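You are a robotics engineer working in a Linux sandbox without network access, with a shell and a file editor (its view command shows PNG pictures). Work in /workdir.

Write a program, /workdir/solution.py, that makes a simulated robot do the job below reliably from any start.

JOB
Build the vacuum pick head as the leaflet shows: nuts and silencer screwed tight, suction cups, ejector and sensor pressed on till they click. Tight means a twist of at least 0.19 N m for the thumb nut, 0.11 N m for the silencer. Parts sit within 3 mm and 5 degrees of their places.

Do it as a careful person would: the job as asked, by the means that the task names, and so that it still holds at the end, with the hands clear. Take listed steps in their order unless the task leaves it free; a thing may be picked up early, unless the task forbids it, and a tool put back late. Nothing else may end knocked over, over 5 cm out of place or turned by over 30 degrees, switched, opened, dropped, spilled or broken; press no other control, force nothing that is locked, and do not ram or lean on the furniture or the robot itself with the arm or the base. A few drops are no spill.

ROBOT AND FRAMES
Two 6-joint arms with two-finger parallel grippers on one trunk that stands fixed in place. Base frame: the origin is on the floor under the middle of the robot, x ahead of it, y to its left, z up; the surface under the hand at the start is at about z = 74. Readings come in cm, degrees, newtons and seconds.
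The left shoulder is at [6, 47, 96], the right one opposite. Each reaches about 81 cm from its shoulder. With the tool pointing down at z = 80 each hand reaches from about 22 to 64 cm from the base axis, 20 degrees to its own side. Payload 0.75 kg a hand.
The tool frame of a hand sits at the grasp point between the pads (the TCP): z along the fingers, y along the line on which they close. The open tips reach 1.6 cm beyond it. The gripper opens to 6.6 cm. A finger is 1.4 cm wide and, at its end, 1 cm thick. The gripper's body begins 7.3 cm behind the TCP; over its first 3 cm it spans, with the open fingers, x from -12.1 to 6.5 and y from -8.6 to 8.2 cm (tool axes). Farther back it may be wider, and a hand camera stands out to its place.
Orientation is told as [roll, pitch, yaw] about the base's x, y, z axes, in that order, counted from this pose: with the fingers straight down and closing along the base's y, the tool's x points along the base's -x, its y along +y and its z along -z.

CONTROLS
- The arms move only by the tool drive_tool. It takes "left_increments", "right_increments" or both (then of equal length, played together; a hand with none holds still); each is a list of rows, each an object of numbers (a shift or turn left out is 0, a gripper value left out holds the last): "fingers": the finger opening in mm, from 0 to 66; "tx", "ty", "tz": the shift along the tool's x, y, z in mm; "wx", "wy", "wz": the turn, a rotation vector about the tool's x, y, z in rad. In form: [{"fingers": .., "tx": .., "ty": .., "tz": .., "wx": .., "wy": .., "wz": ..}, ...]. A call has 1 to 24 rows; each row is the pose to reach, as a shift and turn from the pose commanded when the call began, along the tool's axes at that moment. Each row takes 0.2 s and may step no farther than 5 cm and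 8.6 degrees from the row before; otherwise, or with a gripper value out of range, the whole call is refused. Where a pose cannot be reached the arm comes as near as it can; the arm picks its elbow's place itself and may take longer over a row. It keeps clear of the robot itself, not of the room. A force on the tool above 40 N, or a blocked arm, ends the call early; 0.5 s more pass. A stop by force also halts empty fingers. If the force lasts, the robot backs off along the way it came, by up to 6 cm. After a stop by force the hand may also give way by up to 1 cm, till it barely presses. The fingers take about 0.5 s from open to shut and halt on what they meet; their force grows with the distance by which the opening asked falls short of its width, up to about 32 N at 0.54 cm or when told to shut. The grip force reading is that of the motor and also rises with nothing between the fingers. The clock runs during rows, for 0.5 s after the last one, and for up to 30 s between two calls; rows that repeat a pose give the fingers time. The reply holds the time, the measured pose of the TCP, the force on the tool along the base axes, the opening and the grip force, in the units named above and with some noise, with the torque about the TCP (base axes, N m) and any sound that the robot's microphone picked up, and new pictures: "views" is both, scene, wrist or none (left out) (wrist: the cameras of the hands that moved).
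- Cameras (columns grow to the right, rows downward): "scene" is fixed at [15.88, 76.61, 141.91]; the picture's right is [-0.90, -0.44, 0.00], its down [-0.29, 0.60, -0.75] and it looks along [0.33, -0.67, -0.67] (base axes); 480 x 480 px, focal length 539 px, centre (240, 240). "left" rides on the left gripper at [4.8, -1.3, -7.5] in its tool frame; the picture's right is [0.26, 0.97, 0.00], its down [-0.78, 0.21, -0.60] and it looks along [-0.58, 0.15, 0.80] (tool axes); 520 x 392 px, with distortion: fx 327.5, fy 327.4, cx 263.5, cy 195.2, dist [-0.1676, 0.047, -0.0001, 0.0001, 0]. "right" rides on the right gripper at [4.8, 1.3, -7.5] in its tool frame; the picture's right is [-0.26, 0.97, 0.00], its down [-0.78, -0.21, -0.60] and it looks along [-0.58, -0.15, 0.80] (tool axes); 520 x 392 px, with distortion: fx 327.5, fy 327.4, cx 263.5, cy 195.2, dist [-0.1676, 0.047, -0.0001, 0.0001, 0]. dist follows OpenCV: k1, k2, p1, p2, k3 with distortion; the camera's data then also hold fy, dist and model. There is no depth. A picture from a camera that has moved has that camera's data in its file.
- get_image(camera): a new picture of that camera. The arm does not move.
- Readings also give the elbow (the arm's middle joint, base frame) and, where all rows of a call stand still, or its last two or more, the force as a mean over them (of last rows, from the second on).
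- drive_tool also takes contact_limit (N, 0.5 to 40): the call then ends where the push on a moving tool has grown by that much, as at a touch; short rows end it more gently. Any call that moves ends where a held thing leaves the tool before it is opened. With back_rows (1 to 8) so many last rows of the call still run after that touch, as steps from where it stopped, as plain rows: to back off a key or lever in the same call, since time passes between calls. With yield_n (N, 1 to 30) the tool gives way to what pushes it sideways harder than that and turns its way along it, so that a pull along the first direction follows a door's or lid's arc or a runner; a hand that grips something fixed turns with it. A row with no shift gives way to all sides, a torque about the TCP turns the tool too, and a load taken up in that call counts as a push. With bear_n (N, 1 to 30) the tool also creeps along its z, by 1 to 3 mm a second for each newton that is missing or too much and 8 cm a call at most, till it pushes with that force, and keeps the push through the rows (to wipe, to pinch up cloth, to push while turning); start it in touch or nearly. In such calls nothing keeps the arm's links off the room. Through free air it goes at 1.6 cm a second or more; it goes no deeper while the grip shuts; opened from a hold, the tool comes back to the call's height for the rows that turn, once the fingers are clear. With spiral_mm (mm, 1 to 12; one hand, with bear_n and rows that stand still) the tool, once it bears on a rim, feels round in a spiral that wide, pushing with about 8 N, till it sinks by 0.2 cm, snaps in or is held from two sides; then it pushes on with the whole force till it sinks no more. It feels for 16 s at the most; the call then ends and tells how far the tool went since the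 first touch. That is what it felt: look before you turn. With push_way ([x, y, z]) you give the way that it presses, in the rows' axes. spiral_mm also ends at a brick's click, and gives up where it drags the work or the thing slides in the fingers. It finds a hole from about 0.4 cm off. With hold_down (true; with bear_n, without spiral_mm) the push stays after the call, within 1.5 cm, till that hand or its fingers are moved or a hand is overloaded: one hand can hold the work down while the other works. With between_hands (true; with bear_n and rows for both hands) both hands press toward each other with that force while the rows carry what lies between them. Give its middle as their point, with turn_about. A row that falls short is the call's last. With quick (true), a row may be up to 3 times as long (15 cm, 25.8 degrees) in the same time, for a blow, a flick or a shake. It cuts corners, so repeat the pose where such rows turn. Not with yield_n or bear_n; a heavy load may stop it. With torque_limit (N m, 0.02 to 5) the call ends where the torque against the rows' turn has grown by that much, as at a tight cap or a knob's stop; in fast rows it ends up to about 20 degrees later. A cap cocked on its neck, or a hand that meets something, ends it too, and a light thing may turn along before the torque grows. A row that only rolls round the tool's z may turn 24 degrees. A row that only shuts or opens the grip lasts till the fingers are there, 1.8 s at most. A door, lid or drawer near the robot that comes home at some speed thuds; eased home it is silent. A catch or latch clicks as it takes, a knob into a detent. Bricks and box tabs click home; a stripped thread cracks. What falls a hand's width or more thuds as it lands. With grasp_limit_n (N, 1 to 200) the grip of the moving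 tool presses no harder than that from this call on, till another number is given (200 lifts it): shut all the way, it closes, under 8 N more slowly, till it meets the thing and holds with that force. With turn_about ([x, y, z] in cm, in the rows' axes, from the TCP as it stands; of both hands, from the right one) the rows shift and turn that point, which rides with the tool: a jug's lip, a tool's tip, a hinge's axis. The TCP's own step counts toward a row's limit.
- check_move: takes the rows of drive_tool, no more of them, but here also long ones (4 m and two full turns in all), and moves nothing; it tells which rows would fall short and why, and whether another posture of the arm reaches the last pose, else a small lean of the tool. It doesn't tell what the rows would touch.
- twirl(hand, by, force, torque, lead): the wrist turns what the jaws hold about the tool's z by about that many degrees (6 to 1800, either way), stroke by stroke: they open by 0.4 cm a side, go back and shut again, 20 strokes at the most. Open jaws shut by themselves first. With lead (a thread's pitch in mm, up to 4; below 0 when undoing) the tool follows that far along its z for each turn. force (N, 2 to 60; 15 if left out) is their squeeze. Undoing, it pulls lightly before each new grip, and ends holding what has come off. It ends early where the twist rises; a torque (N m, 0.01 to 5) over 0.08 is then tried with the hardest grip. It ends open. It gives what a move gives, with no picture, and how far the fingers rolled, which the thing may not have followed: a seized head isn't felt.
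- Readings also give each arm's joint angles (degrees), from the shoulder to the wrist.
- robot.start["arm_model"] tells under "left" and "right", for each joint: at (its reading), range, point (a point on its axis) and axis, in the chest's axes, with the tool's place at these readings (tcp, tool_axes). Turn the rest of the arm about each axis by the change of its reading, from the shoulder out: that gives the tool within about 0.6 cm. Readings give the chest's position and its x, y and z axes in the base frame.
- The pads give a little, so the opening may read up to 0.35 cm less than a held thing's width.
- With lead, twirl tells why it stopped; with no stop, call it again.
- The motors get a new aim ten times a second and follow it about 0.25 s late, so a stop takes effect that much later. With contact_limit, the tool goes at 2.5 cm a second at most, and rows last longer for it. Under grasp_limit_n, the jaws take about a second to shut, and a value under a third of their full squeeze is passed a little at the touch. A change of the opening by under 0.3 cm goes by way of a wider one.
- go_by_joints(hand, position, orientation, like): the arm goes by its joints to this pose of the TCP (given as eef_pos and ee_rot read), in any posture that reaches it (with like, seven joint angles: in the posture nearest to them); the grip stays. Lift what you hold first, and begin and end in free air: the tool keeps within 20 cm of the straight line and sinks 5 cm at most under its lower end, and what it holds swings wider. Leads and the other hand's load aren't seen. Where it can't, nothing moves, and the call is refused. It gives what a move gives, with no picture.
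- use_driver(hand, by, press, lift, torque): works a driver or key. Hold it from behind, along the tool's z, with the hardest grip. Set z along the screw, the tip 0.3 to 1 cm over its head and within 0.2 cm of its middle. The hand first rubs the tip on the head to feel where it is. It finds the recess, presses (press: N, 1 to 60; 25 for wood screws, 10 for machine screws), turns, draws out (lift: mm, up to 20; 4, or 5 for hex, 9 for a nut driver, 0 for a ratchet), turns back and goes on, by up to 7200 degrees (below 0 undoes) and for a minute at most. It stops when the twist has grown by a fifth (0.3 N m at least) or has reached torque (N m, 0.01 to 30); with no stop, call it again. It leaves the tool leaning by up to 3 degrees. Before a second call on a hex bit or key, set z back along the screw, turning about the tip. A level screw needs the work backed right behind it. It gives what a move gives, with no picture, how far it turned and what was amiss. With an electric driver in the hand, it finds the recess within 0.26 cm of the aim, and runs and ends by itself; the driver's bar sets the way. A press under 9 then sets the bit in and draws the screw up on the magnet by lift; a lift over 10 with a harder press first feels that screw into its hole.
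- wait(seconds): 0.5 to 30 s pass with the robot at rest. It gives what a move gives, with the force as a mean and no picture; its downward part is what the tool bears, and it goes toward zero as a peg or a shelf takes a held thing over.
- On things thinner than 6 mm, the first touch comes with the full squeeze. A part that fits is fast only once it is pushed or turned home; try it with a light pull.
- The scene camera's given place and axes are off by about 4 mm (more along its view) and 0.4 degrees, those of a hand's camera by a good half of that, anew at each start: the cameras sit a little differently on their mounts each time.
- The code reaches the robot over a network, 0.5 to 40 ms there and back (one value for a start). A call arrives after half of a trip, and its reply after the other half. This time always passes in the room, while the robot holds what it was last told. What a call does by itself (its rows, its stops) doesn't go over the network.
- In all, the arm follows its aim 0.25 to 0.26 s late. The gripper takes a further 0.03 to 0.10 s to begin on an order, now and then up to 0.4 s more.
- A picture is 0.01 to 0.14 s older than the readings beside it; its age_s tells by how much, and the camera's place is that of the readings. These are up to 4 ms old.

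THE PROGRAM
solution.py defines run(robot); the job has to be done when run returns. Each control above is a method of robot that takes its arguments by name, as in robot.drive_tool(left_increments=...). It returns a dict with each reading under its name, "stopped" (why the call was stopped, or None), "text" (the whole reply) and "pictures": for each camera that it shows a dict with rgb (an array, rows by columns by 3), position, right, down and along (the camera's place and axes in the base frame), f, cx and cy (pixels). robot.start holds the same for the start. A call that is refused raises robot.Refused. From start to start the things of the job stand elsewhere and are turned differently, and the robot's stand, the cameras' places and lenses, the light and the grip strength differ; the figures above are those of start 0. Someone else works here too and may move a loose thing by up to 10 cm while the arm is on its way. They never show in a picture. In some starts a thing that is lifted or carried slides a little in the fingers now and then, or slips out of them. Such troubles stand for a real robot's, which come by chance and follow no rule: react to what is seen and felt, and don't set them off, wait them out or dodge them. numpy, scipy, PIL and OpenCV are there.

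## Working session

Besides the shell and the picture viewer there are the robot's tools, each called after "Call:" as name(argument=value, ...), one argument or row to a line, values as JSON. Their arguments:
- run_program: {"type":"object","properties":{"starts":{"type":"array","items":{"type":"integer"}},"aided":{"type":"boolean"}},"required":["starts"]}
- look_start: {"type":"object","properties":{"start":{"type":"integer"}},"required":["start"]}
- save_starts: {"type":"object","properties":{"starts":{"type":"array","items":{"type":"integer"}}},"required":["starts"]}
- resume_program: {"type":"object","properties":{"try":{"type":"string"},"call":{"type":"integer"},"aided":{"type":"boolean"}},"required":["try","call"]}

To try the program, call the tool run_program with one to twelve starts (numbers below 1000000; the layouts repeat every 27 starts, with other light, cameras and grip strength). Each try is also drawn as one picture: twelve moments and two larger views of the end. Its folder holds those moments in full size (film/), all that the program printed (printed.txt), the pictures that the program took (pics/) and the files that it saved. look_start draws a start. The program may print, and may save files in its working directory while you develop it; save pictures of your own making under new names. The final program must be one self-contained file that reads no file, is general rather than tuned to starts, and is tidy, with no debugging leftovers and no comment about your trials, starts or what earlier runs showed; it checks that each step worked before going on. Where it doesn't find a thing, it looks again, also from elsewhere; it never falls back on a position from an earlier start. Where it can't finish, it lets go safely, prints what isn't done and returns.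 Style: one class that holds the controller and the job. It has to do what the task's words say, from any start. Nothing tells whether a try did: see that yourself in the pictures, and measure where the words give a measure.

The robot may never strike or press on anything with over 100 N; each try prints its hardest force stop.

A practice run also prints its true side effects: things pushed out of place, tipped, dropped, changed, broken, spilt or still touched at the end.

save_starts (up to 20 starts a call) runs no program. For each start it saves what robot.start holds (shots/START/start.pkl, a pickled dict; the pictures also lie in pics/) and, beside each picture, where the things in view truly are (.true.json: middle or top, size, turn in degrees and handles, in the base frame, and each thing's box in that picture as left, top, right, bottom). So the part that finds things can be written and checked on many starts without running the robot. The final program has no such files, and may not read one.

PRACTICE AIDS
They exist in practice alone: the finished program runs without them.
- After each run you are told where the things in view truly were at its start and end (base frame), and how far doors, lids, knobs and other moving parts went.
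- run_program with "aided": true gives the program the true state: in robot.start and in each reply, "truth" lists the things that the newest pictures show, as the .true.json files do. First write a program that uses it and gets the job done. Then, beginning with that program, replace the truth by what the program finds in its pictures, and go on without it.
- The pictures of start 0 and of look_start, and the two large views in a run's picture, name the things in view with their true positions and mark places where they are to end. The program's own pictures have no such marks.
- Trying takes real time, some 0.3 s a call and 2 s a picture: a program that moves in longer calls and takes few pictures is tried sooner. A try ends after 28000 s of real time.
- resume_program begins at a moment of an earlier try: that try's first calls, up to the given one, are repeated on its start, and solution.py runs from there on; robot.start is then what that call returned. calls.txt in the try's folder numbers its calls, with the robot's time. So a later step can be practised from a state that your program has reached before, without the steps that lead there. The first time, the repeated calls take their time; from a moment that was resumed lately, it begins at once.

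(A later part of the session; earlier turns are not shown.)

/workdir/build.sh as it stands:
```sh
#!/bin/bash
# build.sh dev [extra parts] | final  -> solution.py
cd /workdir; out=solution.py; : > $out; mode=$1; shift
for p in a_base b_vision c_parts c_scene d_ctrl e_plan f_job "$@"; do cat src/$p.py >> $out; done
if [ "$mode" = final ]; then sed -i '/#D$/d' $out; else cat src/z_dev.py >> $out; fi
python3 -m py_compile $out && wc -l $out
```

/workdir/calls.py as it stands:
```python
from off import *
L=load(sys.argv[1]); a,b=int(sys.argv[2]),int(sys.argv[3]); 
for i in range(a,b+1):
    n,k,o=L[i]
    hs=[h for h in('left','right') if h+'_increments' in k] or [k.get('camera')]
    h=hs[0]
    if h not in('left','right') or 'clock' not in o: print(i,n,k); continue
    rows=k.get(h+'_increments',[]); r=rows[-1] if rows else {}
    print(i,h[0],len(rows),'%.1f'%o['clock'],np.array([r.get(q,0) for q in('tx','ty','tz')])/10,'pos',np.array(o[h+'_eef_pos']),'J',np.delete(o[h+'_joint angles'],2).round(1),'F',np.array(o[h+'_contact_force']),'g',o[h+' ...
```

Call:
run_program(
  starts=[184,165,171,162,169,172,201,202,204,206,207,212],
  aided=true,
)

```text
start 184: the program ran to its end; ended at 1905 s after 1144 calls; force stops 0; side effects: none; picture: runs/034_start184/film.png
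truly, at the start (base frame, cm): pick head body middle [39.3, 5.5, 76.4], turned 9.0 degrees; brass stem middle [56.0, 16.7, 76.6], turned 108.0 degrees; brass stem middle [57.7, 7.3, 76.6], turned -5.0 degrees; brass stem middle [34.6, 27.7, 76.6], turned 134.0 degrees; brass stem middle [46.1, -7.9, 76.6], turned 106.0 degrees; retaining strip middle [55.2, -45.3, 75.5], turned 75.0 degrees; thumb nut middle [27.2, -19.4, 74.7], turned -88.0 degrees; thumb nut middle [33.6, -13.8, 74.7], turned -171.0 degrees; silencer middle [29.8, -36.3, 76.2], turned -135.0 degrees; ejector cartridge middle [48.2, -12.9, 75.6], turned -164.0 degrees; vacuum sensor middle [58.1, -18.3, 75.6], turned 35.0 degrees; suction cup middle [26.6, 28.3, 74.9], turned 30.0 degrees; suction cup middle [35.1, 18.2, 74.9], turned -87.0 degrees; suction cup middle [38.5, -10.3, 74.9], turned -149.0 degrees; suction cup middle [30.8, 45.3, 74.9], turned -50.0 degrees; stem stand middle [45.5, 27.0, 74.9], turned -90.0 degrees
truly, at the end (base frame, cm): pick head body middle [37.2, 2.9, 76.4], turned -45.0 degrees; brass stem middle [40.5, -4.4, 78.0], turned 79.0 degrees; brass stem middle [36.9, -0.9, 78.0], turned -34.0 degrees; brass stem middle [29.9, 6.2, 78.0], turned 105.0 degrees; brass stem middle [33.4, 2.7, 78.0], turned 122.0 degrees; retaining strip middle [35.1, 0.9, 77.3], turned 135.0 degrees; thumb nut middle [44.0, -7.8, 78.4], turned 95.0 degrees; thumb nut middle [26.4, 9.6, 78.4], turned -173.0 degrees; silencer middle [39.5, 5.2, 78.0], turned -65.0 degrees; ejector cartridge middle [35.6, 9.1, 76.7], turned 90.0 degrees; vacuum sensor middle [43.4, 1.4, 77.2], turned 135.0 degrees; suction cup middle [40.5, -4.4, 81.0], turned 106.0 degrees; suction cup middle [33.4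, 2.7, 81.0], turned -117.0 degrees; suction cup middle [29.9, 6.2, 81.0], turned -133.0 degrees; suction cup middle [36.9, -0.9, 81.0], turned 131.0 degrees; stem stand middle [45.5, 27.0, 74.9], turned -90.0 degrees
Setback: the strip has slipped
Setback: the nut has slipped
Setback: the nut is not where it was
Setback: the nut is not where it was
Setback: the nut is not where it was
Setback: the nut has slipped
Setback: the nut is not where it was
Setback: the nut is not where it was
The pick head is built.

start 165: the program ran to its end; ended at 1295 s after 778 calls; force stops 0; side effects: none; picture: runs/034_start165/film.png
truly, at the start (base frame, cm): pick head body middle [41.8, -7.2, 76.4], turned 88.0 degrees; brass stem middle [46.3, 13.5, 76.6], turned -130.0 degrees; brass stem middle [54.2, 30.7, 76.6], turned 174.0 degrees; brass stem middle [29.4, 5.0, 76.6], turned 62.0 degrees; brass stem middle [33.5, 13.8, 76.6], turned 50.0 degrees; retaining strip middle [29.2, -33.2, 74.4], turned -101.0 degrees; thumb nut middle [53.3, 4.7, 74.7], turned -129.0 degrees; thumb nut middle [43.3, -28.6, 75.3], turned -114.0 degrees; silencer middle [27.4, -11.4, 76.2], turned -124.0 degrees; ejector cartridge middle [56.4, -6.4, 75.6], turned -134.0 degrees; vacuum sensor middle [71.5, -22.8, 75.6], turned 133.0 degrees; suction cup middle [53.9, 0.0, 74.9], turned 7.0 degrees; suction cup middle [58.5, 11.0, 74.9], turned 144.0 degrees; suction cup middle [49.5, 27.3, 75.0], turned 74.0 degrees; suction cup middle [48.9, 20.5, 75.1], turned -112.0 degrees; fitting stand middle [40.5, -32.0, 75.0], turned -90.0 degrees
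truly, at the end (base frame, cm): pick head body middle [41.5, -7.1, 76.4], turned 87.0 degrees; brass stem middle [44.5, -4.8, 78.0], turned -170.0 degrees; brass stem middle [44.7, 0.2, 78.0], turned 142.0 degrees; brass stem middle [44.1, -14.8, 78.0], turned 44.0 degrees; brass stem middle [44.3, -9.8, 78.0], turned 47.0 degrees; retaining strip middle [44.5, -7.2, 77.3], turned -93.0 degrees; thumb nut middle [44.9, 5.2, 78.4], turned 57.0 degrees; thumb nut middle [43.8, -19.6, 78.4], turned -170.0 degrees; silencer middle [38.3, -6.9, 78.0], turned -121.0 degrees; ejector cartridge middle [38.1, -12.4, 76.6], turned 104.0 degrees; vacuum sensor middle [38.5, -1.4, 77.2], turned 87.0 degrees; suction cup middle [44.1, -14.8, 81.0], turned 78.0 degrees; suction cup middle [44.3, -9.8, 81.0], turned 109.0 degrees; suction cup middle [44.5, -4.8, 81.0], turned -57.0 degrees; suction cup middle [44.7, 0.2, 81.0], turned -156.0 degrees; stem stand middle [42.8, 31.4, 74.9], turned -99.0 degrees
Setback: the nut has slipped
Setback: the cup has slipped
The pick head is built.

start 171: the program ran to its end; ended at 1932 s after 1053 calls; force stops 2, the hardest at 47 N; side effects: none; picture: runs/034_start171/film.png
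truly, at the start (base frame, cm): pick head body middle [53.5, -9.0, 76.4], turned 3.0 degrees; brass stem middle [34.3, -5.2, 76.6], turned -55.0 degrees; brass stem middle [37.5, 8.9, 76.6], turned -56.0 degrees; brass stem middle [45.9, 3.6, 76.6], turned -79.0 degrees; brass stem middle [46.9, 7.5, 76.6], turned 100.0 degrees; retaining strip middle [64.7, -40.0, 75.6], turned -79.0 degrees; thumb nut middle [31.3, -22.0, 74.7], turned -179.0 degrees; thumb nut middle [52.0, -19.2, 74.7], turned 3.0 degrees; silencer middle [42.7, -34.9, 76.8], turned 173.0 degrees; ejector cartridge middle [33.9, -27.4, 75.6], turned -116.0 degrees; vacuum sensor middle [53.6, -28.1, 75.6], turned 133.0 degrees; suction cup middle [62.7, 2.0, 74.9], turned -82.0 degrees; suction cup middle [59.5, 9.2, 74.9], turned -144.0 degrees; suction cup middle [64.8, 17.0, 74.9], turned 28.0 degrees; suction cup middle [66.4, 34.5, 74.9], turned 69.0 degrees; stem stand middle [50.5, 22.0, 74.9], turned -90.0 degrees
truly, at the end (base frame, cm): pick head body middle [44.0, -14.4, 76.4], turned -14.0 degrees; brass stem middle [36.1, -15.3, 78.0], turned -70.0 degrees; brass stem middle [50.5, -19.0, 78.0], turned 163.0 degrees; brass stem middle [40.8, -16.5, 78.0], turned 117.0 degrees; brass stem middle [45.7, -17.8, 78.0], turned 145.0 degrees; retaining strip middle [43.3, -17.2, 77.3], turned -14.0 degrees; thumb nut middle [31.3, -14.1, 78.4], turned 175.0 degrees; thumb nut middle [55.3, -20.2, 78.4], turned -20.0 degrees; silencer middle [44.8, -11.2, 78.0], turned -149.0 degrees; ejector cartridge middle [39.5, -9.9, 76.6], turned -100.0 degrees; vacuum sensor middle [50.1, -12.6, 77.2], turned 165.0 degrees; suction cup middle [45.7, -17.8, 81.0], turned -47.0 degrees; suction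 cup middle [36.1, -15.3, 81.0], turned 171.0 degrees; suction cup middle [40.8, -16.5, 81.0], turned 58.0 degrees; suction cup middle [50.5, -19.0, 81.0], turned -6.0 degrees; stem stand middle [50.5, 22.0, 74.9], turned -90.0 degrees
Setback: the stem has slipped
Setback: the hand did not get to its place
Setback: the hand did not get to its place
Setback: the hand did not get to its place
Setback: the stem is not where it was
Setback: the stem has slipped
Setback: the cup is not where it was
Setback: the cup has slipped
The pick head is built.

start 162: the program ran to its end; ended at 1628 s after 921 calls; force stops 5, the hardest at 47 N; side effects: none; picture: runs/034_start162/film.png
truly, at the start (base frame, cm): pick head body middle [42.7, 2.8, 76.4], turned 79.0 degrees; brass stem middle [36.3, 45.8, 76.6], turned 57.0 degrees; brass stem middle [26.5, 30.7, 76.6], turned -69.0 degrees; brass stem middle [56.9, 16.7, 76.6], turned -136.0 degrees; brass stem middle [29.0, -0.1, 76.6], turned -88.0 degrees; retaining strip middle [52.6, -34.7, 75.6], turned -99.0 degrees; thumb nut middle [49.7, -18.2, 74.7], turned -1.0 degrees; thumb nut middle [29.1, -34.9, 74.7], turned 150.0 degrees; silencer middle [70.4, -22.2, 76.2], turned -45.0 degrees; ejector cartridge middle [55.1, -5.8, 75.6], turned -42.0 degrees; vacuum sensor middle [30.4, -14.1, 75.6], turned 101.0 degrees; suction cup middle [61.2, 12.4, 74.9], turned 105.0 degrees; suction cup middle [26.7, 22.1, 74.9], turned 23.0 degrees; suction cup middle [30.6, 12.5, 74.9], turned 92.0 degrees; suction cup middle [36.2, 32.4, 74.9], turned 152.0 degrees; stem stand middle [45.5, 32.0, 74.9], turned -90.0 degrees
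truly, at the end (base frame, cm): pick head body middle [42.2, 3.0, 76.4], turned 78.0 degrees; brass stem middle [45.5, 4.8, 78.0], turned 89.0 degrees; brass stem middle [46.6, 9.7, 78.0], turned -67.0 degrees; brass stem middle [44.4, -0.1, 78.0], turned -164.0 degrees; brass stem middle [43.4, -5.0, 78.0], turned -101.0 degrees; retaining strip middle [45.0, 2.2, 77.3], turned 78.0 degrees; thumb nut middle [47.6, 14.5, 78.4], turned 21.0 degrees; thumb nut middle [42.3, -9.8, 78.4], turned 60.0 degrees; silencer middle [39.0, 3.7, 78.0], turned 88.0 degrees; ejector cartridge middle [41.7, 0.5, 75.5], turned 156.0 degrees; vacuum sensor middle [30.4, -14.1, 75.6], turned 101.0 degrees; suction cup middle [61.2, 12.4, 74.9], turned 105.0 degrees; suction cup middle [30.6, 12.5, 74.9], turned 92.0 degrees; stem stand middle [45.5, 32.0, 74.9], turned -90.0 degrees; fitting stand middle [40.5, -27.0, 75.0], turned -90.0 degrees; strip rest middle [52.6, -34.7, 74.6], turned -99.0 degrees
Setback: the ejector has slipped
Setback: the hand did not get to its place
Setback: the hand did not get to its place
Setback: the hand did not get to its place
Setback: the hand did not get to its place
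Setback: the hand did not get to its place
Setback: the hand did not get to its place
Setback: the hand did not get to its place
Setback: the hand did not get to its place
Stopped: a step took too many tries
Not done: ejector, sensor, cup, cup, cup, cup

start 169: the program ran to its end; ended at 1595 s after 893 calls; force stops 0; side effects: none; picture: runs/034_start169/film.png
truly, at the start (base frame, cm): pick head body middle [38.6, -14.0, 76.4], turned -136.0 degrees; brass stem middle [56.0, 21.2, 76.6], turned -173.0 degrees; brass stem middle [56.3, -3.8, 76.6], turned -154.0 degrees; brass stem middle [57.9, 33.8, 76.6], turned -14.0 degrees; brass stem middle [41.0, 34.9, 76.6], turned -21.0 degrees; retaining strip middle [54.6, -53.3, 75.6], turned 77.0 degrees; thumb nut middle [39.9, -30.9, 74.7], turned -89.0 degrees; thumb nut middle [37.8, -53.1, 74.7], turned 69.0 degrees; silencer middle [58.3, -25.8, 76.2], turned 94.0 degrees; ejector cartridge middle [57.9, -8.6, 75.6], turned 27.0 degrees; vacuum sensor middle [61.7, -32.5, 75.6], turned -121.0 degrees; suction cup middle [62.4, 9.0, 74.9], turned -106.0 degrees; suction cup middle [57.5, 10.2, 74.9], turned 8.0 degrees; suction cup middle [60.9, -1.3, 74.9], turned 146.0 degrees; suction cup middle [61.0, 4.0, 74.9], turned 138.0 degrees; stem stand middle [45.5, 17.0, 74.9], turned -90.0 degrees
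truly, at the end (base frame, cm): pick head body middle [36.7, -15.8, 76.4], turned -137.0 degrees; brass stem middle [32.9, -15.4, 78.0], turned -173.0 degrees; brass stem middle [36.6, -12.0, 78.0], turned 180.0 degrees; brass stem middle [29.3, -18.8, 78.0], turned -148.0 degrees; brass stem middle [40.3, -8.6, 78.0], turned -126.0 degrees; retaining strip middle [34.9, -13.7, 77.3], turned 43.0 degrees; thumb nut middle [25.7, -22.2, 78.4], turned -81.0 degrees; silencer middle [38.9, -18.2, 78.0], turned 110.0 degrees; vacuum sensor middle [34.9, -21.9, 77.2], turned -137.0 degrees; suction cup middle [36.6, -12.0, 81.0], turned -137.0 degrees; suction cup middle [65.8, 1.0, 75.0], turned 73.0 degrees; suction cup middle [32.9, -15.4, 81.0], turned 112.0 degrees; fitting stand middle [40.5, -42.0, 75.0], turned -90.0 degrees; strip rest middle [54.2, -49.6, 74.6], turned -99.0 degrees; stem stand middle [45.5, 17.0, 74.9], turned -90.0 degrees
Setback: the strip has slipped
Setback: the cup has slipped
Setback: the cup cannot be grasped
Setback: the cup cannot be grasped
Setback: the cup cannot be grasped
Setback: the cup cannot be grasped
Setback: the cup cannot be grasped
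Setback: the cup cannot be grasped
Setback: the cup cannot be grasped
Setback: the cup cannot be grasped
Stopped: a step took too many tries
Not done: cup

start 172: the program ran to its end; ended at 1526 s after 912 calls; force stops 0; side effects: none; picture: runs/034_start172/film.png
truly, at the start (base frame, cm): pick head body middle [45.5, 2.1, 76.4], turned -91.0 degrees; brass stem middle [56.6, 19.4, 76.6], turned -143.0 degrees; brass stem middle [27.4, -4.5, 76.6], turned 60.0 degrees; brass stem middle [29.9, 8.5, 76.6], turned 157.0 degrees; brass stem middle [57.3, -6.3, 76.6], turned -158.0 degrees; retaining strip middle [56.4, -32.5, 75.5], turned 82.0 degrees; thumb nut middle [30.2, -10.9, 74.7], turned 156.0 degrees; thumb nut middle [40.2, -19.4, 75.3], turned 165.0 degrees; silencer middle [29.7, 1.9, 76.2], turned 104.0 degrees; vacuum sensor middle [44.4, -38.4, 75.6], turned -62.0 degrees; suction cup middle [53.8, 46.0, 74.9], turned 19.0 degrees; suction cup middle [28.1, 16.9, 74.9], turned -136.0 degrees; suction cup middle [56.2, 13.2, 74.9], turned -141.0 degrees; suction cup middle [34.2, 0.0, 74.9], turned -163.0 degrees; stem stand middle [40.5, 32.0, 74.9], turned -90.0 degrees; fitting stand middle [35.5, -27.0, 75.0], turned -90.0 degrees
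truly, at the end (base frame, cm): pick head body middle [42.5, 6.0, 76.4], turned -91.0 degrees; brass stem middle [39.7, 3.6, 78.0], turned -170.0 degrees; brass stem middle [39.8, 8.5, 78.0], turned 77.0 degrees; brass stem middle [39.8, 13.5, 78.0], turned 167.0 degrees; brass stem middle [39.5, -1.4, 78.0], turned -147.0 degrees; retaining strip middle [39.7, 6.1, 77.3], turned -91.0 degrees; thumb nut middle [39.9, 18.4, 78.4], turned 19.0 degrees; thumb nut middle [39.4, -6.4, 78.4], turned 162.0 degrees; silencer middle [45.8, 5.9, 78.0], turned 122.0 degrees; ejector cartridge middle [45.9, 11.4, 76.6], turned 80.0 degrees; vacuum sensor middle [45.7, 0.4, 77.2], turned 88.0 degrees; suction cup middle [39.5, -1.4, 81.0], turned 32.0 degrees; suction cup middle [39.7, 3.6, 81.0], turned -138.0 degrees; suction cup middle [39.8, 8.5, 81.0], turned -150.0 degrees; suction cup middle [39.8, 13.5, 81.0], turned -147.0 degrees; stem stand middle [40.5, 32.0, 74.9], turned -90.0 degrees
Setback: the nut has slipped
Setback: the cup is not where it was
Setback: the cup has slipped
Setback: the cup is not where it was
The pick head is built.

start 201: the program ran to its end; ended at 1277 s after 707 calls; force stops 0; side effects: none; picture: runs/034_start201/film.png
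truly, at the start (base frame, cm): pick head body middle [43.6, -10.0, 76.4], turned 176.0 degrees; brass stem middle [33.4, 18.8, 76.6], turned 36.0 degrees; brass stem middle [56.8, 6.6, 76.6], turned -11.0 degrees; brass stem middle [42.8, 2.5, 76.6], turned 161.0 degrees; brass stem middle [51.2, 37.1, 76.6], turned 94.0 degrees; retaining strip middle [62.8, -41.9, 75.0], turned -97.0 degrees; thumb nut middle [35.1, -34.8, 74.7], turned 31.0 degrees; thumb nut middle [32.0, -29.3, 74.7], turned -47.0 degrees; silencer middle [46.1, -43.9, 76.8], turned 55.0 degrees; ejector cartridge middle [60.1, -22.9, 75.6], turned 150.0 degrees; vacuum sensor middle [39.8, -24.3, 75.6], turned 169.0 degrees; suction cup middle [34.7, 27.2, 74.9], turned 176.0 degrees; suction cup middle [64.6, 33.0, 74.9], turned -50.0 degrees; suction cup middle [67.7, 25.8, 74.9], turned 144.0 degrees; suction cup middle [60.9, 12.0, 74.9], turned -160.0 degrees; fitting stand middle [46.9, -37.6, 75.0], turned -84.0 degrees
truly, at the end (base frame, cm): pick head body middle [42.1, -10.4, 76.4], turned 138.0 degrees; brass stem middle [38.5, -3.2, 78.0], turned 49.0 degrees; brass stem middle [45.9, -10.0, 78.0], turned -9.0 degrees; brass stem middle [49.6, -13.3, 78.0], turned 132.0 degrees; brass stem middle [42.2, -6.6, 78.0], turned -9.0 degrees; retaining strip middle [44.1, -8.3, 77.3], turned 137.0 degrees; thumb nut middle [53.1, -16.7, 78.4], turned -65.0 degrees; silencer middle [46.1, -43.9, 76.8], turned 55.0 degrees; ejector cartridge middle [60.1, -22.9, 75.6], turned 150.0 degrees; vacuum sensor middle [39.8, -24.3, 75.6], turned 169.0 degrees; suction cup middle [34.7, 27.2, 74.9], turned 176.0 degrees; suction cup middle [64.6, 33.0, 74.9], turned -50.0 degrees; suction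 cup middle [67.7, 25.8, 74.9], turned 144.0 degrees; suction cup middle [60.9, 12.0, 74.9], turned -160.0 degrees; fitting stand middle [46.9, -37.6, 75.0], turned -84.0 degrees; strip rest middle [58.4, -39.5, 74.6], turned -91.0 degrees
Setback: the stem has slipped
Setback: the strip is not where it was
Setback: the nut has slipped
Setback: no nut is to be seen
Setback: the nut is not where it was
Setback: no nut is to be seen
Setback: no nut is to be seen
Setback: the nut is not where it was
Setback: the nut is not where it was
Setback: no nut is to be seen
Setback: no nut is to be seen
Stopped: a step took too many tries
Not done: nut, silencer, ejector, sensor, cup, cup, cup, cup

start 202: the program ran to its end; ended at 1719 s after 980 calls; force stops 0; side effects: ph nut on the floor; picture: runs/034_start202/film.png
truly, at the start (base frame, cm): pick head body middle [48.7, -7.8, 76.4], turned -91.0 degrees; brass stem middle [40.9, 17.9, 76.6], turned -57.0 degrees; brass stem middle [61.5, 14.9, 76.6], turned -103.0 degrees; brass stem middle [35.0, -13.5, 76.6], turned 49.0 degrees; brass stem middle [41.0, 26.0, 76.6], turned -52.0 degrees; retaining strip middle [61.9, -41.9, 75.4], turned 71.0 degrees; thumb nut middle [58.3, -18.5, 74.7], turned -34.0 degrees; thumb nut middle [34.3, -39.4, 74.7], turned -34.0 degrees; silencer middle [61.1, -10.3, 76.2], turned -94.0 degrees; ejector cartridge middle [35.6, -34.5, 75.6], turned 89.0 degrees; vacuum sensor middle [45.9, -50.6, 75.6], turned 81.0 degrees; suction cup middle [62.1, 21.6, 74.9], turned 83.0 degrees; suction cup middle [35.5, 27.6, 74.9], turned 36.0 degrees; suction cup middle [62.7, 5.0, 74.9], turned 118.0 degrees; suction cup middle [38.3, 36.4, 74.9], turned -82.0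 degrees; stem stand middle [50.5, 22.0, 74.9], turned -90.0 degrees
truly, at the end (base frame, cm): pick head body middle [44.4, -7.3, 76.4], turned -92.0 degrees; brass stem middle [41.3, -14.7, 78.0], turned -12.0 degrees; retaining strip middle [41.6, -7.1, 77.3], turned 88.0 degrees; silencer middle [61.1, -10.3, 76.2], turned -94.0 degrees; ejector cartridge middle [33.7, -26.7, 75.0], turned 14.0 degrees; vacuum sensor middle [45.9, -50.6, 75.6], turned 81.0 degrees; suction cup middle [62.1, 21.6, 74.9], turned 83.0 degrees; suction cup middle [62.7, 5.0, 74.9], turned 118.0 degrees; fitting stand middle [45.5, -37.0, 75.0], turned -90.0 degrees; strip rest middle [58.5, -39.5, 74.6], turned -90.0 degrees; stem stand middle [50.5, 22.0, 74.9], turned -90.0 degrees
Setback: the hand did not get to its place
Setback: the hand did not get to its place
Setback: the strip has slipped
Setback: the nut has slipped
Setback: the nut is the other way up
Setback: the nut has slipped
Setback: no nut is to be seen
Setback: no nut is to be seen
Setback: no nut is to be seen
Setback: no nut is to be seen
Setback: no nut is to be seen
Setback: no nut is to be seen
Setback: no nut is to be seen
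Stopped: a step took too many tries
Not done: nut, silencer, ejector, sensor, cup, cup, cup, cup

start 204: the program ran to its end; ended at 1285 s after 737 calls; force stops 1, the hardest at 40 N; side effects: none; picture: runs/034_start204/film.png
truly, at the start (base frame, cm): pick head body middle [46.2, 19.2, 76.4], turned -2.0 degrees; brass stem middle [41.8, 43.7, 77.2], turned 9.0 degrees; brass stem middle [61.4, 7.8, 76.6], turned 95.0 degrees; brass stem middle [35.3, 30.3, 76.6], turned 92.0 degrees; brass stem middle [48.0, 39.4, 77.2], turned 160.0 degrees; retaining strip middle [53.6, -11.3, 75.2], turned -97.0 degrees; thumb nut middle [32.4, -34.7, 74.7], turned -31.0 degrees; thumb nut middle [42.8, -35.5, 74.7], turned -149.0 degrees; silencer middle [27.3, -18.1, 76.2], turned 43.0 degrees; ejector cartridge middle [38.5, -10.6, 75.6], turned 119.0 degrees; vacuum sensor middle [44.9, 7.6, 75.6], turned -107.0 degrees; suction cup middle [27.4, 48.0, 74.9], turned -166.0 degrees; suction cup middle [29.0, 35.1, 74.9], turned 88.0 degrees; suction cup middle [54.3, 44.4, 75.1], turned -69.0 degrees; suction cup middle [31.4, 9.0, 74.9], turned 179.0 degrees; stem stand middle [48.2, 39.5, 74.9], turned -71.0 degrees
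truly, at the end (base frame, cm): pick head body middle [42.6, 21.1, 76.4], turned -2.0 degrees; brass stem middle [39.1, 19.2, 77.2], turned -134.0 degrees; brass stem middle [35.7, 34.0, 76.6], turned -88.0 degrees; brass stem middle [34.9, 18.6, 78.0], turned 76.0 degrees; brass stem middle [43.9, 12.5, 74.8], turned 45.0 degrees; retaining strip middle [53.6, -11.3, 75.2], turned -97.0 degrees; thumb nut middle [32.4, -34.7, 74.7], turned -31.0 degrees; thumb nut middle [42.8, -35.5, 74.7], turned -149.0 degrees; silencer middle [27.3, -18.1, 76.2], turned 43.0 degrees; ejector cartridge middle [38.5, -10.6, 75.6], turned 119.0 degrees; vacuum sensor middle [44.9, 7.6, 75.6], turned -107.0 degrees; suction cup middle [27.4, 48.0, 74.9], turned -166.0 degrees; suction cup middle [29.0, 35.1, 74.9], turned 88.0 degrees; suction cup middle [54.3, 44.4, 75.1], turned -69.0 degrees; suction cup middle [31.4, 9.0, 74.9], turned 179.0 degrees; stem stand middle [48.2, 39.5, 74.9], turned -71.0 degrees
Setback: the stem has slipped
Setback: the hand did not get to its place
Setback: the stem has slipped
Setback: the hand did not get to its place
Setback: the hand did not get to its place
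Setback: the hand did not get to its place
Setback: the hand did not get to its place
Setback: the stem does not go home
Setback: the arm was stopped at the seat: stopped in row 4 (left hand): the force on the tool passed its limit at 40 N (the readings are from after the stop); the commanded pose is now the measured one
Stopped: a step took too many tries
Not done: stem, stem, stem, strip, nut, nut, silencer, ejector, sensor, cup, cup, cup, cup

start 206: the program ran to its end; ended at 1536 s after 949 calls; force stops 0; side effects: none; picture: runs/034_start206/film.png
truly, at the start (base frame, cm): pick head body middle [39.7, -3.7, 76.4], turned -90.0 degrees; brass stem middle [48.0, 45.0, 76.6], turned 159.0 degrees; brass stem middle [28.7, 30.8, 76.6], turned 163.0 degrees; brass stem middle [52.4, 6.7, 76.6], turned 103.0 degrees; brass stem middle [40.0, 22.8, 77.2], turned 111.0 degrees; retaining strip middle [58.3, -42.2, 74.4], turned 47.0 degrees; thumb nut middle [29.3, -12.9, 74.7], turned -36.0 degrees; thumb nut middle [47.5, -23.2, 74.7], turned -29.0 degrees; silencer middle [53.7, -1.7, 76.2], turned 163.0 degrees; ejector cartridge middle [26.3, -40.3, 76.2], turned -148.0 degrees; vacuum sensor middle [37.2, -31.2, 75.4], turned -126.0 degrees; suction cup middle [56.4, 12.4, 74.9], turned -126.0 degrees; suction cup middle [58.8, 3.2, 74.9], turned -23.0 degrees; suction cup middle [29.4, 4.6, 74.9], turned -67.0 degrees; suction cup middle [51.8, -15.1, 74.9], turned -13.0 degrees; strip rest middle [48.5, -34.5, 74.6], turned -90.0 degrees
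truly, at the end (base frame, cm): pick head body middle [39.3, -3.5, 76.4], turned -90.0 degrees; brass stem middle [36.4, -0.9, 78.0], turned 99.0 degrees; brass stem middle [36.4, 4.1, 78.0], turned 146.0 degrees; brass stem middle [36.4, -5.9, 78.0], turned 84.0 degrees; brass stem middle [36.4, -10.9, 78.0], turned 169.0 degrees; retaining strip middle [36.4, -3.4, 77.3], turned 90.0 degrees; thumb nut middle [36.5, 8.9, 78.4], turned -45.0 degrees; thumb nut middle [36.4, -15.9, 78.4], turned -39.0 degrees; silencer middle [42.5, -3.5, 78.0], turned 141.0 degrees; ejector cartridge middle [42.5, 2.0, 76.6], turned 90.0 degrees; vacuum sensor middle [42.5, -9.0, 77.2], turned 90.0 degrees; suction cup middle [36.4, -5.9, 81.0], turned -134.0 degrees; suction cup middle [36.4, -10.9, 81.0], turned -38.0 degrees; suction cup middle [36.4, 4.1, 81.0], turned -69.0 degrees; suction cup middle [36.4, -0.9, 81.0], turned 17.0 degrees; stem stand middle [44.6, 27.7, 74.9], turned -94.0 degrees
Setback: a pose is out of reach
Setback: the sensor does not go home
Setback: the sensor has slipped
Setback: the cup is not where it was
The pick head is built.

start 207: the program ran to its end; ended at 1508 s after 946 calls; force stops 0; side effects: none; picture: runs/034_start207/film.png
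truly, at the start (base frame, cm): pick head body middle [45.8, -2.5, 76.4], turned -3.0 degrees; brass stem middle [26.2, -1.0, 76.6], turned 88.0 degrees; brass stem middle [41.4, 37.6, 76.6], turned 16.0 degrees; brass stem middle [34.3, 38.1, 76.6], turned -25.0 degrees; brass stem middle [63.4, 25.6, 76.6], turned 25.0 degrees; retaining strip middle [62.7, -41.3, 75.6], turned -90.0 degrees; thumb nut middle [44.3, -12.2, 74.7], turned 180.0 degrees; thumb nut middle [38.5, -35.5, 75.3], turned -94.0 degrees; silencer middle [50.4, -18.6, 76.2], turned -10.0 degrees; ejector cartridge middle [39.7, -14.8, 75.6], turned 43.0 degrees; vacuum sensor middle [52.3, -30.9, 75.6], turned -47.0 degrees; suction cup middle [29.8, 14.6, 74.9], turned -86.0 degrees; suction cup middle [57.6, 10.6, 74.9], turned -2.0 degrees; suction cup middle [27.1, 10.2, 74.9], turned -75.0 degrees; suction cup middle [56.4, 16.2, 74.9], turned 3.0 degrees; fitting stand middle [39.4, -32.0, 75.0], turned -128.0 degrees
truly, at the end (base frame, cm): pick head body middle [38.8, -5.9, 76.4], turned -27.0 degrees; brass stem middle [30.9, -5.0, 78.0], turned 96.0 degrees; brass stem middle [35.3, -7.3, 78.0], turned 13.0 degrees; brass stem middle [44.2, -11.8, 78.0], turned 62.0 degrees; brass stem middle [39.8, -9.6, 78.0], turned -17.0 degrees; retaining strip middle [37.6, -8.4, 77.3], turned 153.0 degrees; thumb nut middle [26.5, -2.8, 78.4], turned -179.0 degrees; thumb nut middle [48.6, -14.1, 78.4], turned -159.0 degrees; silencer middle [40.3, -3.0, 78.0], turned -30.0 degrees; ejector cartridge middle [35.4, -0.5, 76.7], turned 82.0 degrees; vacuum sensor middle [45.2, -5.5, 77.2], turned -27.0 degrees; suction cup middle [39.8, -9.6, 81.0], turned -114.0 degrees; suction cup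 middle [44.2, -11.8, 81.0], turned -59.0 degrees; suction cup middle [30.9, -5.0, 81.0], turned -103.0 degrees; suction cup middle [35.3, -7.3, 81.0], turned -24.0 degrees; fitting stand middle [39.3, -32.1, 75.0], turned -129.0 degrees
Setback: the stem has slipped
Setback: the ejector has slipped
Setback: the cup has slipped
The pick head is built.

start 212: the program ran to its end; ended at 1128 s after 722 calls; force stops 0; side effects: none; picture: runs/034_start212/film.png
truly, at the start (base frame, cm): pick head body middle [42.1, 1.7, 76.4], turned -137.0 degrees; brass stem middle [67.0, 34.7, 76.6], turned -138.0 degrees; brass stem middle [46.3, 30.8, 77.2], turned -174.0 degrees; brass stem middle [41.8, 26.6, 76.6], turned -21.0 degrees; brass stem middle [63.1, 8.7, 76.6], turned 55.0 degrees; retaining strip middle [65.5, -30.5, 75.2], turned 26.0 degrees; thumb nut middle [39.0, -17.3, 74.7], turned -80.0 degrees; thumb nut middle [65.2, -9.4, 74.7], turned -125.0 degrees; silencer middle [44.9, -15.8, 76.2], turned 2.0 degrees; ejector cartridge middle [65.0, -14.7, 75.6], turned -4.0 degrees; vacuum sensor middle [42.5, -28.7, 76.2], turned -166.0 degrees; suction cup middle [60.7, 18.7, 74.9], turned -142.0 degrees; suction cup middle [40.7, 19.9, 74.9], turned -52.0 degrees; suction cup middle [52.1, 38.9, 75.5], turned -149.0 degrees; suction cup middle [36.8, 41.6, 74.9], turned -56.0 degrees; fitting stand middle [43.8, -31.8, 75.0], turned -102.0 degrees
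truly, at the end (base frame, cm): pick head body middle [39.6, -2.5, 76.4], turned -118.0 degrees; brass stem middle [38.3, 1.0, 78.0], turned -167.0 degrees; brass stem middle [35.9, -3.4, 78.0], turned 147.0 degrees; brass stem middle [40.6, 5.4, 78.0], turned -34.0 degrees; brass stem middle [33.5, -7.8, 78.0], turned 34.0 degrees; retaining strip middle [37.1, -1.3, 77.3], turned 61.0 degrees; thumb nut middle [43.0, 9.7, 78.4], turned -6.0 degrees; thumb nut middle [31.2, -12.1, 78.4], turned -34.0 degrees; silencer middle [42.4, -4.1, 78.0], turned 17.0 degrees; ejector cartridge middle [45.0, 0.8, 76.7], turned -30.0 degrees; vacuum sensor middle [39.8, -8.9, 77.2], turned -118.0 degrees; suction cup middle [35.9, -3.4, 81.0], turned -169.0 degrees; suction cup middle [38.3, 1.0, 81.0], turned -79.0 degrees; suction cup middle [33.5, -7.8, 81.0], turned -161.0 degrees; suction cup middle [40.6, 5.4, 81.0], turned -98.0 degrees; fitting stand middle [43.8, -31.8, 75.0], turned -102.0 degrees
Setback: the nut has slipped
The pick head is built.
```

```bash
cd /workdir; ./build.sh final; cat fn.sh; for s in 202 206 171 204; do echo "== $s"; grep -a -E "DROP|SETBACK|STOP|REACH|no clear" runs/034_start$s/notes.txt | cut -c1-130 | head -12; done
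```

```text
2514 solution.py
f () 
{ 
    ./last.sh $1 210 | awk -v a=$2 -v b=$3 -F'[][]' '$2>=a && $2<=b' | grep -v -E "survey|inspect"
}
g () 
{ 
    ./last.sh $1 ${4:-210} | awk -v a=$2 -v b=$3 -F'[][]' '$2>=a && $2<=b' | grep -v -E "survey"
}
== 202
[193] SETBACK the hand did not get to its place 
[263] SETBACK the hand did not get to its place 
[434] DROP strip [ 62.68 -39.41  83.75] 2 14 on body [30.24 19.85 11.46]
[436] SETBACK the strip has slipped 
[531] DROP nut [ 37.48 -37.49  82.55] 2 16 on body [29.9  -5.33 10.89]
[533] SETBACK the nut has slipped 
[694] SETBACK the nut is the other way up 
[797] STOP drive_tool stopped in row 9 (right hand): the held thing left the tool; the commanded pose is now the measured one
[797] SETBACK the nut has slipped 
[829] SETBACK no nut is to be seen 
[854] SETBACK no nut is to be seen 
[879] SETBACK no nut is to be seen 
== 206
[169] SETBACK a pose is out of reach 
[683] SETBACK the sensor does not go home 
[741] DROP sensor [ 41.78 -23.79  77.51] 0 9 on body [20.38  1.57  6.7 ]
[743] SETBACK the sensor has slipped 
[864] SETBACK the cup is not where it was 
== 171
[171] DROP stem [ 41.62 -15.09  85.83] 8 12 on body [-1.95 -1.95 15.46]
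[173] SETBACK the stem has slipped 
[285] STOP drive_tool stopped in row 1 (right hand): the force on the tool passed its limit at 47 N (the readings are from after t
[285] SETBACK the hand did not get to its place 
[325] SETBACK the hand did not get to its place 
[365] STOP drive_tool stopped in row 1 (right hand): the force on the tool passed its limit at 47 N (the readings are from after t
[365] SETBACK the hand did not get to its place 
[420] SETBACK the stem is not where it was 
[458] DROP stem [42.77  5.27 81.88] 3 8 on body [-4.11 15.85  8.82]
[460] SETBACK the stem has slipped 
[915] SETBACK the cup is not where it was 
[957] DROP cup [ 45.25 -17.33  85.22] 6 8 on body [ 2.64 -3.32 13.61]
== 204
[128] DROP stem [40.39 18.61 81.01] 10 12 on body [-2.23 -2.74 10.74]
[130] SETBACK the stem has slipped 
[184] SETBACK the hand did not get to its place 
[243] DROP stem [41.73 21.98 85.02] 4 9 on body [-1.47  0.96 14.65]
[245] SETBACK the stem has slipped 
[299] SETBACK the hand did not get to its place 
[365] SETBACK the hand did not get to its place 
[431] SETBACK the hand did not get to its place 
[497] SETBACK the hand did not get to its place 
[626] SETBACK the stem does not go home 
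[722] STOP drive_tool stopped in row 4 (left hand): the force on the tool passed its limit at 40 N (the readings are from after th
[722] SETBACK the arm was stopped at the seat: stopped in row 4 (left hand): the force on the tool passed its limit at 40 N (the r
```

```bash
cd /workdir; cat last.sh; . ./fn.sh; g 202 150 265 170 | grep -v -E "  body|  load" | head -60
```

```text
#!/bin/bash
# last.sh [start] [width]
cut -c1-${2:-260} $(ls -d /workdir/runs/*_start${1:-0} | tail -1)/notes.txt | tr -s ' ' | sed 's/-0\. /0 /g; s/ 0\. / 0 /g'
[152] body [0.03 0.06 0.02] 506 0.94
[152] sits stem [-0.02 -0.02 0.13] 0.99 103 true [-2.5 -2.79 4. ] tilt 0 yaw 347
[152] CK 1 clock 275.1 cpu 63
[156] inspect stem [61.93 14.34 76.34] cup(62,21,0.0 m1.00) ste(62,14,-0.1 m0.99) cup(63,4,-0.1 m0.97)
[156] FETCH stem left cost 2.2 lean 30/30 grip [-0.39 0.23 3.98] -> seat
[158] sight stem [ 0.04 -0.01 0.03] 0.1 119 0.93
[161] sight stem [ 0 -0.03 0 ] 0.1 104 0.83
[161] at grasp [ 0.02 0 -0.01] true-est [-0.25 0.47 0.05] tilt 0/0
[162] shut 1.09 1.2
[163] held stem 0.87 46
[166] load -0.0 [ 0.26 0.01 -0.38] 14 9 0.25 (14, 15) H [ 1.58 0 3.68] true-est [ 0.12 0.39 -1.67] tilt 2/0
[166] body [ 0.03 0 -0.02] 157 0.95
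[171] peck stem [0. 0.02 0.53] 0.52 [ 0.05 -0.06 0.35] TRUE [ 0.02 -0.03 -1.32] False
[178] peck stem [ 0.1 -0.1 0.34] 0.31 [ 0.09 -0.21 0.29] TRUE [-0.01 -0.04 -1.38] False
[185] peck stem [-0.06 -0.07 0.33] 0.26 [-0.08 0.03 0.15] TRUE [-0.03 -0.07 -1.52] False
[188] load -0.01 [ 0.57 0 -0.38] 29 4 0.45 (29, 26) H [ 1.58 0 3.68] true-est [ 0.12 0.41 -1.35] tilt 2/1
[188] SLID to [2.11 0.01 3.34] True
[188] body [-0.06 0.01 0.02] 152 0.93
[193] SETBACK the hand did not get to its place 
[195] load -0.0 [ 0 -0.01 -0.06] 23 21 0.36 (23, 22) H [2.11 0.01 3.34] true-est [ 0.22 -0.25 -1.38] tilt 5/1
[197] load 0.0 [-0.1 -0.01 0.51] 21 16 0.31 (21, 21) H [2.11 0.01 3.34] true-est [ 0.45 0.25 -1.22] tilt 4/1
[204] placed [ 0.15 -0.11 0.46] [34.4 10. 74. ]
[235] body [ 0.26 -0.11 0 ] 1085 0.95
[237] body [-0.12 0.02 0.08] 400 0.95
[237] sits stem [0. 0.02 0.48] 0.13 14 true [-2.5 -2.79 4. ] tilt 0 yaw 347
[239] body [-0.02 0.01 -0.04] 831 0.95
[239] sits stem [-0.02 0.01 1.13] 0.23 56 true [-2.5 -2.79 4. ] tilt 0 yaw 347
[241] body [-0.01 0.04 -0.03] 1285 0.93
[241] sits stem [-0.02 0.03 1.17] 0.2 73 true [-2.5 -2.79 4. ] tilt 0 yaw 347
[246] inspect stem [41.29 25.62 76.6 ] cup(36,27,-0.1 m0.98) ste(41,26,-0.0 m0.93)
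[246] FETCH stem left cost 2.4 lean 30/30 grip [-0.23 -0.39 3.98] -> seat
[248] sight stem [ 0.06 0.04 -0.02] 0.1 119 0.95
[251] sight stem [-0.04 0.03 -0.02] 0.1 106 0.85
[251] at grasp [ 0.04 -0.09 0.01] true-est [-0.26 0.22 0.05] tilt 0/0
[252] shut 1.1 1.2
[253] held stem 0.86 44
[257] load -0.0 [ 0.32 -0.02 -0.49] 28 13 0.52 (28, 29) H [1.56 0 3.66] true-est [ 0.14 0.42 -0.81] tilt 1/0
[257] SLID to [1.8 0.02 3.17] True
[257] body [-0.13 0.07 0.03] 144 0.92
[263] SETBACK the hand did not get to its place 
[265] load -0.01 [ 0.1 0.03 -0.51] 23 14 0.42 (23, 27) H [1.8 0.02 3.17] true-est [ 0.18 -0.15 -1.21] tilt 5/1
[265] SLID to [1.89 0.05 2.65] False
```

```bash
cd /workdir; . ./fn.sh; g 202 533 800 170 | grep -v -E "  body|  load" | head -90
```

```text
[533] SETBACK the nut has slipped 
[558] body [ 0.08 -0.07 0.01] 986 0.84
[563] inspect nut [ 58.08 -18.93 74.86] nut(58,-19,-0.0 m0.89) sil(61,-11,0.0 m0.84)
[563] SHIFT nut right cost 6.6 lean 8/7 grip [-0.14 -0.08 2.19] -> [32.4 0 74. ] 1.0
[565] sight nut [-0.01 0.01 -0.03] 0.1 93 0.91
[569] sight nut [ 0.04 0 -0.03] 0.0 84 0.84
[569] at grasp [ 0.04 0.05 -0.06] true-est [0.19 0.47 0.03] tilt 0/0
[570] shut 2.41 2.5
[571] held nut 0.96 73
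[574] load -0.0 [-0.01 0 0.03] 71 71 0.93 (71, 71) H [0.09 0 2.25] true-est [-0.02 0.26 0 ] tilt 0/0
[578] placed [ 0 0.03 -0.12] [32.4 0 74. ]
[585] inspect nut [32.4 0.03 74.75] nut(32,-0,0.1 m0.83)
[585] FETCH nut left cost 1.5 lean 0/0 grip [0. 0 2.2] -> seat
[588] sight nut [0.02 0.04 0.08] 0.1 91 0.89
[591] sight nut [-0.03 0.03 -0.05] 0.1 98 0.98
[591] at grasp [-0.01 -0.02 -0.1 ] true-est [ 0.03 0.27 -0.18] tilt 0/0
[592] shut 2.48 2.5
[593] held nut 0.95 80
[596] load 0.0 [ 0.01 0 -0.01] 82 82 0.98 (82, 82) H [0. 0 2.3] true-est [-0.09 0.24 -0.05] tilt 0/0
[596] body [-0.51 -0.06 -0.14] 123 0.85
[603] peck nut [0. 0.03 0.13] 0.03 [-0.15 0.07 -0.42] TRUE [-0.29 0.06 -0.47] True
[605] centre [ 0.19 -0.13 -0.79]
[608] sight nut [-0.32 0.2 -0.09] 0.0 88 0.93
[608] centre [-0.33 0.12 0.33]
[612] stroke 447 False 0.07 [-0.18 -0.33 0.55] [-0.03 0.04 2.08]
[613] centre [-0.02 -0.05 -0.47]
[617] sight nut [ 0.11 0.04 -0.04] 0.1 91 0.91
[619] stroke 746 False 0.06 [-0.23 -0.22 0.51] [ 0.01 -0.01 1.64]
[622] sight nut [-0.02 -0.01 -0.07] 0.1 92 0.92
[624] stroke 1046 False 0.06 [-0.22 -0.24 0.44] [-0.03 0.02 1.55]
[627] sight nut [-0.03 0.03 -0.11] 0.0 97 0.97
[627] centre [ 0.03 -0.04 0.34]
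[632] stroke 1345 False 0.06 [-0.25 -0.28 0.34] [-0.05 -0.06 2.12]
[633] centre [-0.02 0.15 -0.27]
[636] sight nut [-0.12 -0.02 -0.1 ] 0.1 92 0.92
[636] centre [-0.32 0.21 0.09]
[639] stroke 1645 False 0.05 [-0.21 -0.4 0.24] [-0.06 0.02 2.13]
[640] centre [ 0.07 0.03 -0.3 ]
[644] sight nut [-0.09 0.04 -0.09] 0.1 92 0.92
[646] stroke 1944 False 0.06 [-0.25 -0.49 0.14] [ 0.03 -0.02 1.8 ]
[647] centre [-0.06 -0.01 0.26]
[651] sight nut [ 0.01 0.03 -0.07] 0.0 94 0.94
[653] stroke 2243 True -0.04 [-0.28 -0.49 0.07] [-0.03 -0.05 2.44]
[654] centre [ 0.05 0.07 -0.33]
[660] sight nut [-0.1 -0.03 -0.07] 0.1 96 0.96
[660] centre [-0.24 0.04 -0.13]
[664] shut 2.48 2.5
[675] tighten -12 0.32 0.02 
[680] body [ 1.29 -0.11 -0.28] 506 0.92
[680] sits nut [-0.01 0.04 0 ] 0.93 94 true [-12.41 -2.93 4.4 ] tilt 0 yaw 26
[680] CK 5 clock 1122.7 cpu 251
[685] inspect nut [ 38.89 -37.75 74.86] eje(33,-27,1.1 t92 m0.78) nut(39,-38,0.2 t30 m0.67)
[685] SHIFT nut right cost 8.1 lean 30/11 grip [-0.16 0.6 2.03] -> [ 30.4 -20. 74. ] 1.0
[687] sight nut [ 0.03 0.02 -0.01] 3.8 102 1.0
[692] sight nut [-0.01 -0.02 -0.13] 0.3 92 0.86
[692] at grasp [ 0.07 -0.01 -0.09] true-est [0.11 0.27 0.38] tilt 159/28
[693] shut 2.43 2.5
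[694] held nut 0.74 50
[694] SETBACK the nut is the other way up 
[696] load 7.02 [ 0.17 -0.01 -0.38] 86 51 0.88 (70, 86) H [0.2 0 0.86] true-est [0.09 0.31 0.39] tilt 162/152
[696] SLID to [ 0.37 -0.01 0.48] False
[698] load -0.02 [-0.04 -0.01 0.07] 89 94 0.91 (89, 90) H [ 0.37 -0.01 0.48] true-est [0.25 0.31 0.1 ] tilt 176/180
[702] placed [-0.06 -0.1 0 ] [ 30.4 -20. 75.5]
[733] body [ 0.09 -0.11 0.1 ] 1189 0.88
[738] second pass nut nut(30,-20,1.5 t180 m0.85)
[738] inspect nut [ 30.34 -20.08 74.74] nut(30,-20,1.5 t180 m0.85) eje(33,-27,0.9 t89 m0.66)
[738] SHIFT nut right cost 26.4 lean 142/37 grip [0 -0.76 -0.04] -> [ 32.4 -10.75 75.27] 0.0
[740] sight nut [-0.04 -0.01 0.04] 0.4 115 0.96
[744] sight nut [-0.02 0 -0.01] 0.6 102 0.84
[744] at grasp [ 0.17 0.02 -0.13] 
[745] shut 2.48 2.5
[746] held nut 0.84 85
[749] load 0.05 [-0.04 0.01 0.02] 91 96 0.92 (91, 89) H [0.41 0 0.63] true-est [0.18 0.36 0.1 ] tilt 89/90
[753] placed [-0.03 -0.05 -0.15] [ 32.4 -10.75 75.27]
[761] second pass nut nut(32,-10,1.3 t90 m0.78) nut(28,-11,-0.2 m0.14)
[761] inspect nut [ 32.37 -10.05 75.27] nut(32,-10,1.3 t90 m0.78)
[761] SHIFT nut right cost 11.8 lean 52/37 grip [0. 0.99 1.71] -> [ 32.4 -10. 74. ] 1.0
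[765] sight nut [ 0.05 0 -0.04] 1.0 73 0.94
[770] sight nut [ 0 -0.04 -0.06] 2.3 74 0.9
[770] at grasp [ 0.13 -0.03 -0.26] true-est [ 0.15 0.35 -0.01] tilt 90/93
[771] shut 2.45 2.5
[772] held nut 0.92 58
[776] load 0.02 [-0.04 0 0.15] 53 47 0.84 (53, 53) H [ 0.7 0 2.06] true-est [ 0.11 0.45 -0.05] tilt 3/0
[780] placed [0.1 0.1 0.1] [ 32.4 -10. 74. ]
[787] inspect nut [32.5 -9.9 74.75] nut(33,-10,0.1 m0.90)
[787] FETCH nut right cost 1.5 lean 0/0 grip [0. 0 2.2] -> seat
[789] sight nut [-0.02 -0.03 -0.03] 0.1 95 0.95
[793] sight nut [-0.02 0.02 -0.03] 0.1 96 0.95
[793] at grasp [-0.06 0.01 0 ] true-est [ 0.13 0.32 -0.08] tilt 0/0
[794] shut 2.43 2.5
```

```bash
cd /workdir; cat > t52.py <<'E'
import re,glob,numpy as np
np.set_printoptions(precision=2,suppress=True)
tot=0
for f in sorted(glob.glob('runs/0[23]*_start*/notes.txt')):
    if int(f[5:8])<28: continue
    kind=None; base=None; ev=[]; n=0; seen=False
    for l in open(f,errors='ignore'):
        m=re.search(r'\] (FETCH|SHIFT) (\w+) (\w+) cost \S+ lean (\d+)/(\d+)',l)
        if m: kind=m[2]; lean=m[5]; n+=1; base=None; seen=False; drop=False
        m=re.search(r'at grasp .*true-est \[([^\]]*)\]',l)
        if m: base=np.array(m[1].split(),float)
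        if 'DROP' in l: drop=True
        m=re.search(r'^\[(\d+)\]   load .*\] (\d+) (\d+) ([\d.]+) .*true-est \[([^\]]*)\] tilt (\d+)/(\d+)',l)
        if m and base is not None and not seen:
            d=np.array(m[5].split(),float)-base; seen=True
            if abs(d[2])>.35 or abs(int(m[6])-int(m[7]))>5: ev.append(f'{kind}@{m[1]} lean{lean} {d} t{m[6]}/{m[7]} sh{m[4]}')
        if ('left the tool' in l or 'has slipped' in l) and kind and not drop: ev.append('OUT '+kind+l[:6]); drop=True
    tot+=n
    if ev: print(f[5:17],n,' | '.join(ev))
print(tot, len([f for f in glob.glob('runs/0[23]*_start*/notes.txt') if int(f[5:8])>=28]))
E
python3 t52.py; python3 calls.py runs/034_start202 793 798; python3 calls.py runs/034_start202 162 166
```

```text
028_start12/ 16 strip@223 lean31 [0.01 0.03 0.53] t29/0 sh0.65
028_start2/n 21 cup@729 lean7 [0.02 0.01 0.4 ] t1/0 sh0.98
028_start23/ 19 OUT nut[426] 
028_start25/ 11 strip@229 lean0 [-0.3  -0.1  -0.37] t5/1 sh1.0 | silencer@524 lean36 [-0.8  -0.72  0.33] t178/0 sh0.61
028_start3/n 19 stem@122 lean23 [ 0.27 -0.05 -0.37] t0/0 sh0.92 | OUT strip[222] 
028_start4/n 15 nut@279 lean0 [ 0.29 -0.26 -0.62] t2/0 sh0.99
029_start149 20 ejector@882 lean46 [-0.06  0.5  -0.46] t3/0 sh0.94
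030_start156 15 strip@201 lean27 [0.14 0.09 0.6 ] t25/0 sh0.63
030_start161 21 ejector@638 lean0 [-0.73 -0.19  0.35] t1/1 sh0.98
030_start170 18 cup@793 lean15 [ 0.22 -0.12  0.71] t1/1 sh1.0
031_start164 22 strip@411 lean14 [-0.01 -0.22  0.12] t178/0 sh0.99 | silencer@727 lean36 [ 0.1  -0.28 -0.36] t4/0 sh0.92
031_start165 8 nut@389 lean0 [ 0.12 -0.07  0.07] t180/0 sh0.73 | OUT nut[423] 
031_start171 10 nut@424 lean0 [-0.03  0.05  0.02] t163/0 sh0.68
031_start184 13 strip@274 lean29 [-0.24  0.19  0.5 ] t151/0 sh0.63 | strip@297 lean0 [ 0.73 -0.09  0.03] t179/1 sh0.99 | nut@527 lean0 [0.1  0.   0.06] t180/0 sh0.76
031_start187 20 strip@335 lean17 [-0.01  0.11  1.16] t1/0 sh0.99
034_start201 10 strip@278 lean30 [0.07 0.1  0.64] t32/0 sh0.61
034_start202 17 stem@166 lean30 [ 0.37 -0.08 -1.72] t2/0 sh0.25 | stem@257 lean30 [ 0.4   0.2  -0.86] t1/0 sh0.52 | strip@483 lean4 [-0.19 -0.17 -0.48] t1/1 sh0.99 | nut@696 lean11 [-0.02  0.04  0.01] t162/152 sh0.88 | OUT nut[797] 
034_start207 20 OUT stem[229] 
936 56
793 get_image {'camera': 'right'}
794 r 2 1328.4 [0. 0. 0.] pos [32.56 -9.14 76.37] J [53.9 37.7 93.6  3.3 47.  -5.7] F [-1.5 -1.4  1.7] g 2.43  
795 get_image {'camera': 'right'}
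796 r 5 1330.1 [-1.15  0.21 -5.49] pos [32.49 -9.28 79.72] J [53.8 33.6 93.4  3.2 51.5 -5.7] F [ 0.1  0.3 -5.1] g 2.38  
797 r 9 1332.5 [  4.8  -12.29  -3.57] pos [ 40.84 -19.15  84.73] J [37.4 25.8 95.9  3.4 56.6 -4.3] F [-0.1  0.5 -2.7] g 0.0 stopped in row 9 (right hand): the held thing left the tool; 
798 r 13 1335.7 [ 31.63  -8.6  -20.74] pos [ 22.17 -47.12 103.93] J [ -5.1 -33.1 124.4   3.9  95.8  -4.8] F [6.7 0.9 2.8] g 6.54  
162 l 2 291.7 [0. 0. 0.] pos [61.36 15.41 77.81] J [29.6 53.  64.8  0.7 33.3 -2.7] F [-3.3  1.8  2.8] g 1.09  
163 get_image {'camera': 'left'}
164 l 6 293.6 [-3.64  0.08 -5.32] pos [61.43 15.38 81.36] J [29.6 49.5 64.2  0.8 37.3 -2.8] F [ 2.8 -2.7 -3.6] g 1.1  
165 l 14 297.0 [  3.78 -31.74  -2.63] pos [41.62 -9.45 84.03] J [ 54.2  57.1  44.1  15.1  53.2 -32.8] F [-7.9 11.9  0. ] g 1.09  
166 get_image {'camera': 'left'}
```

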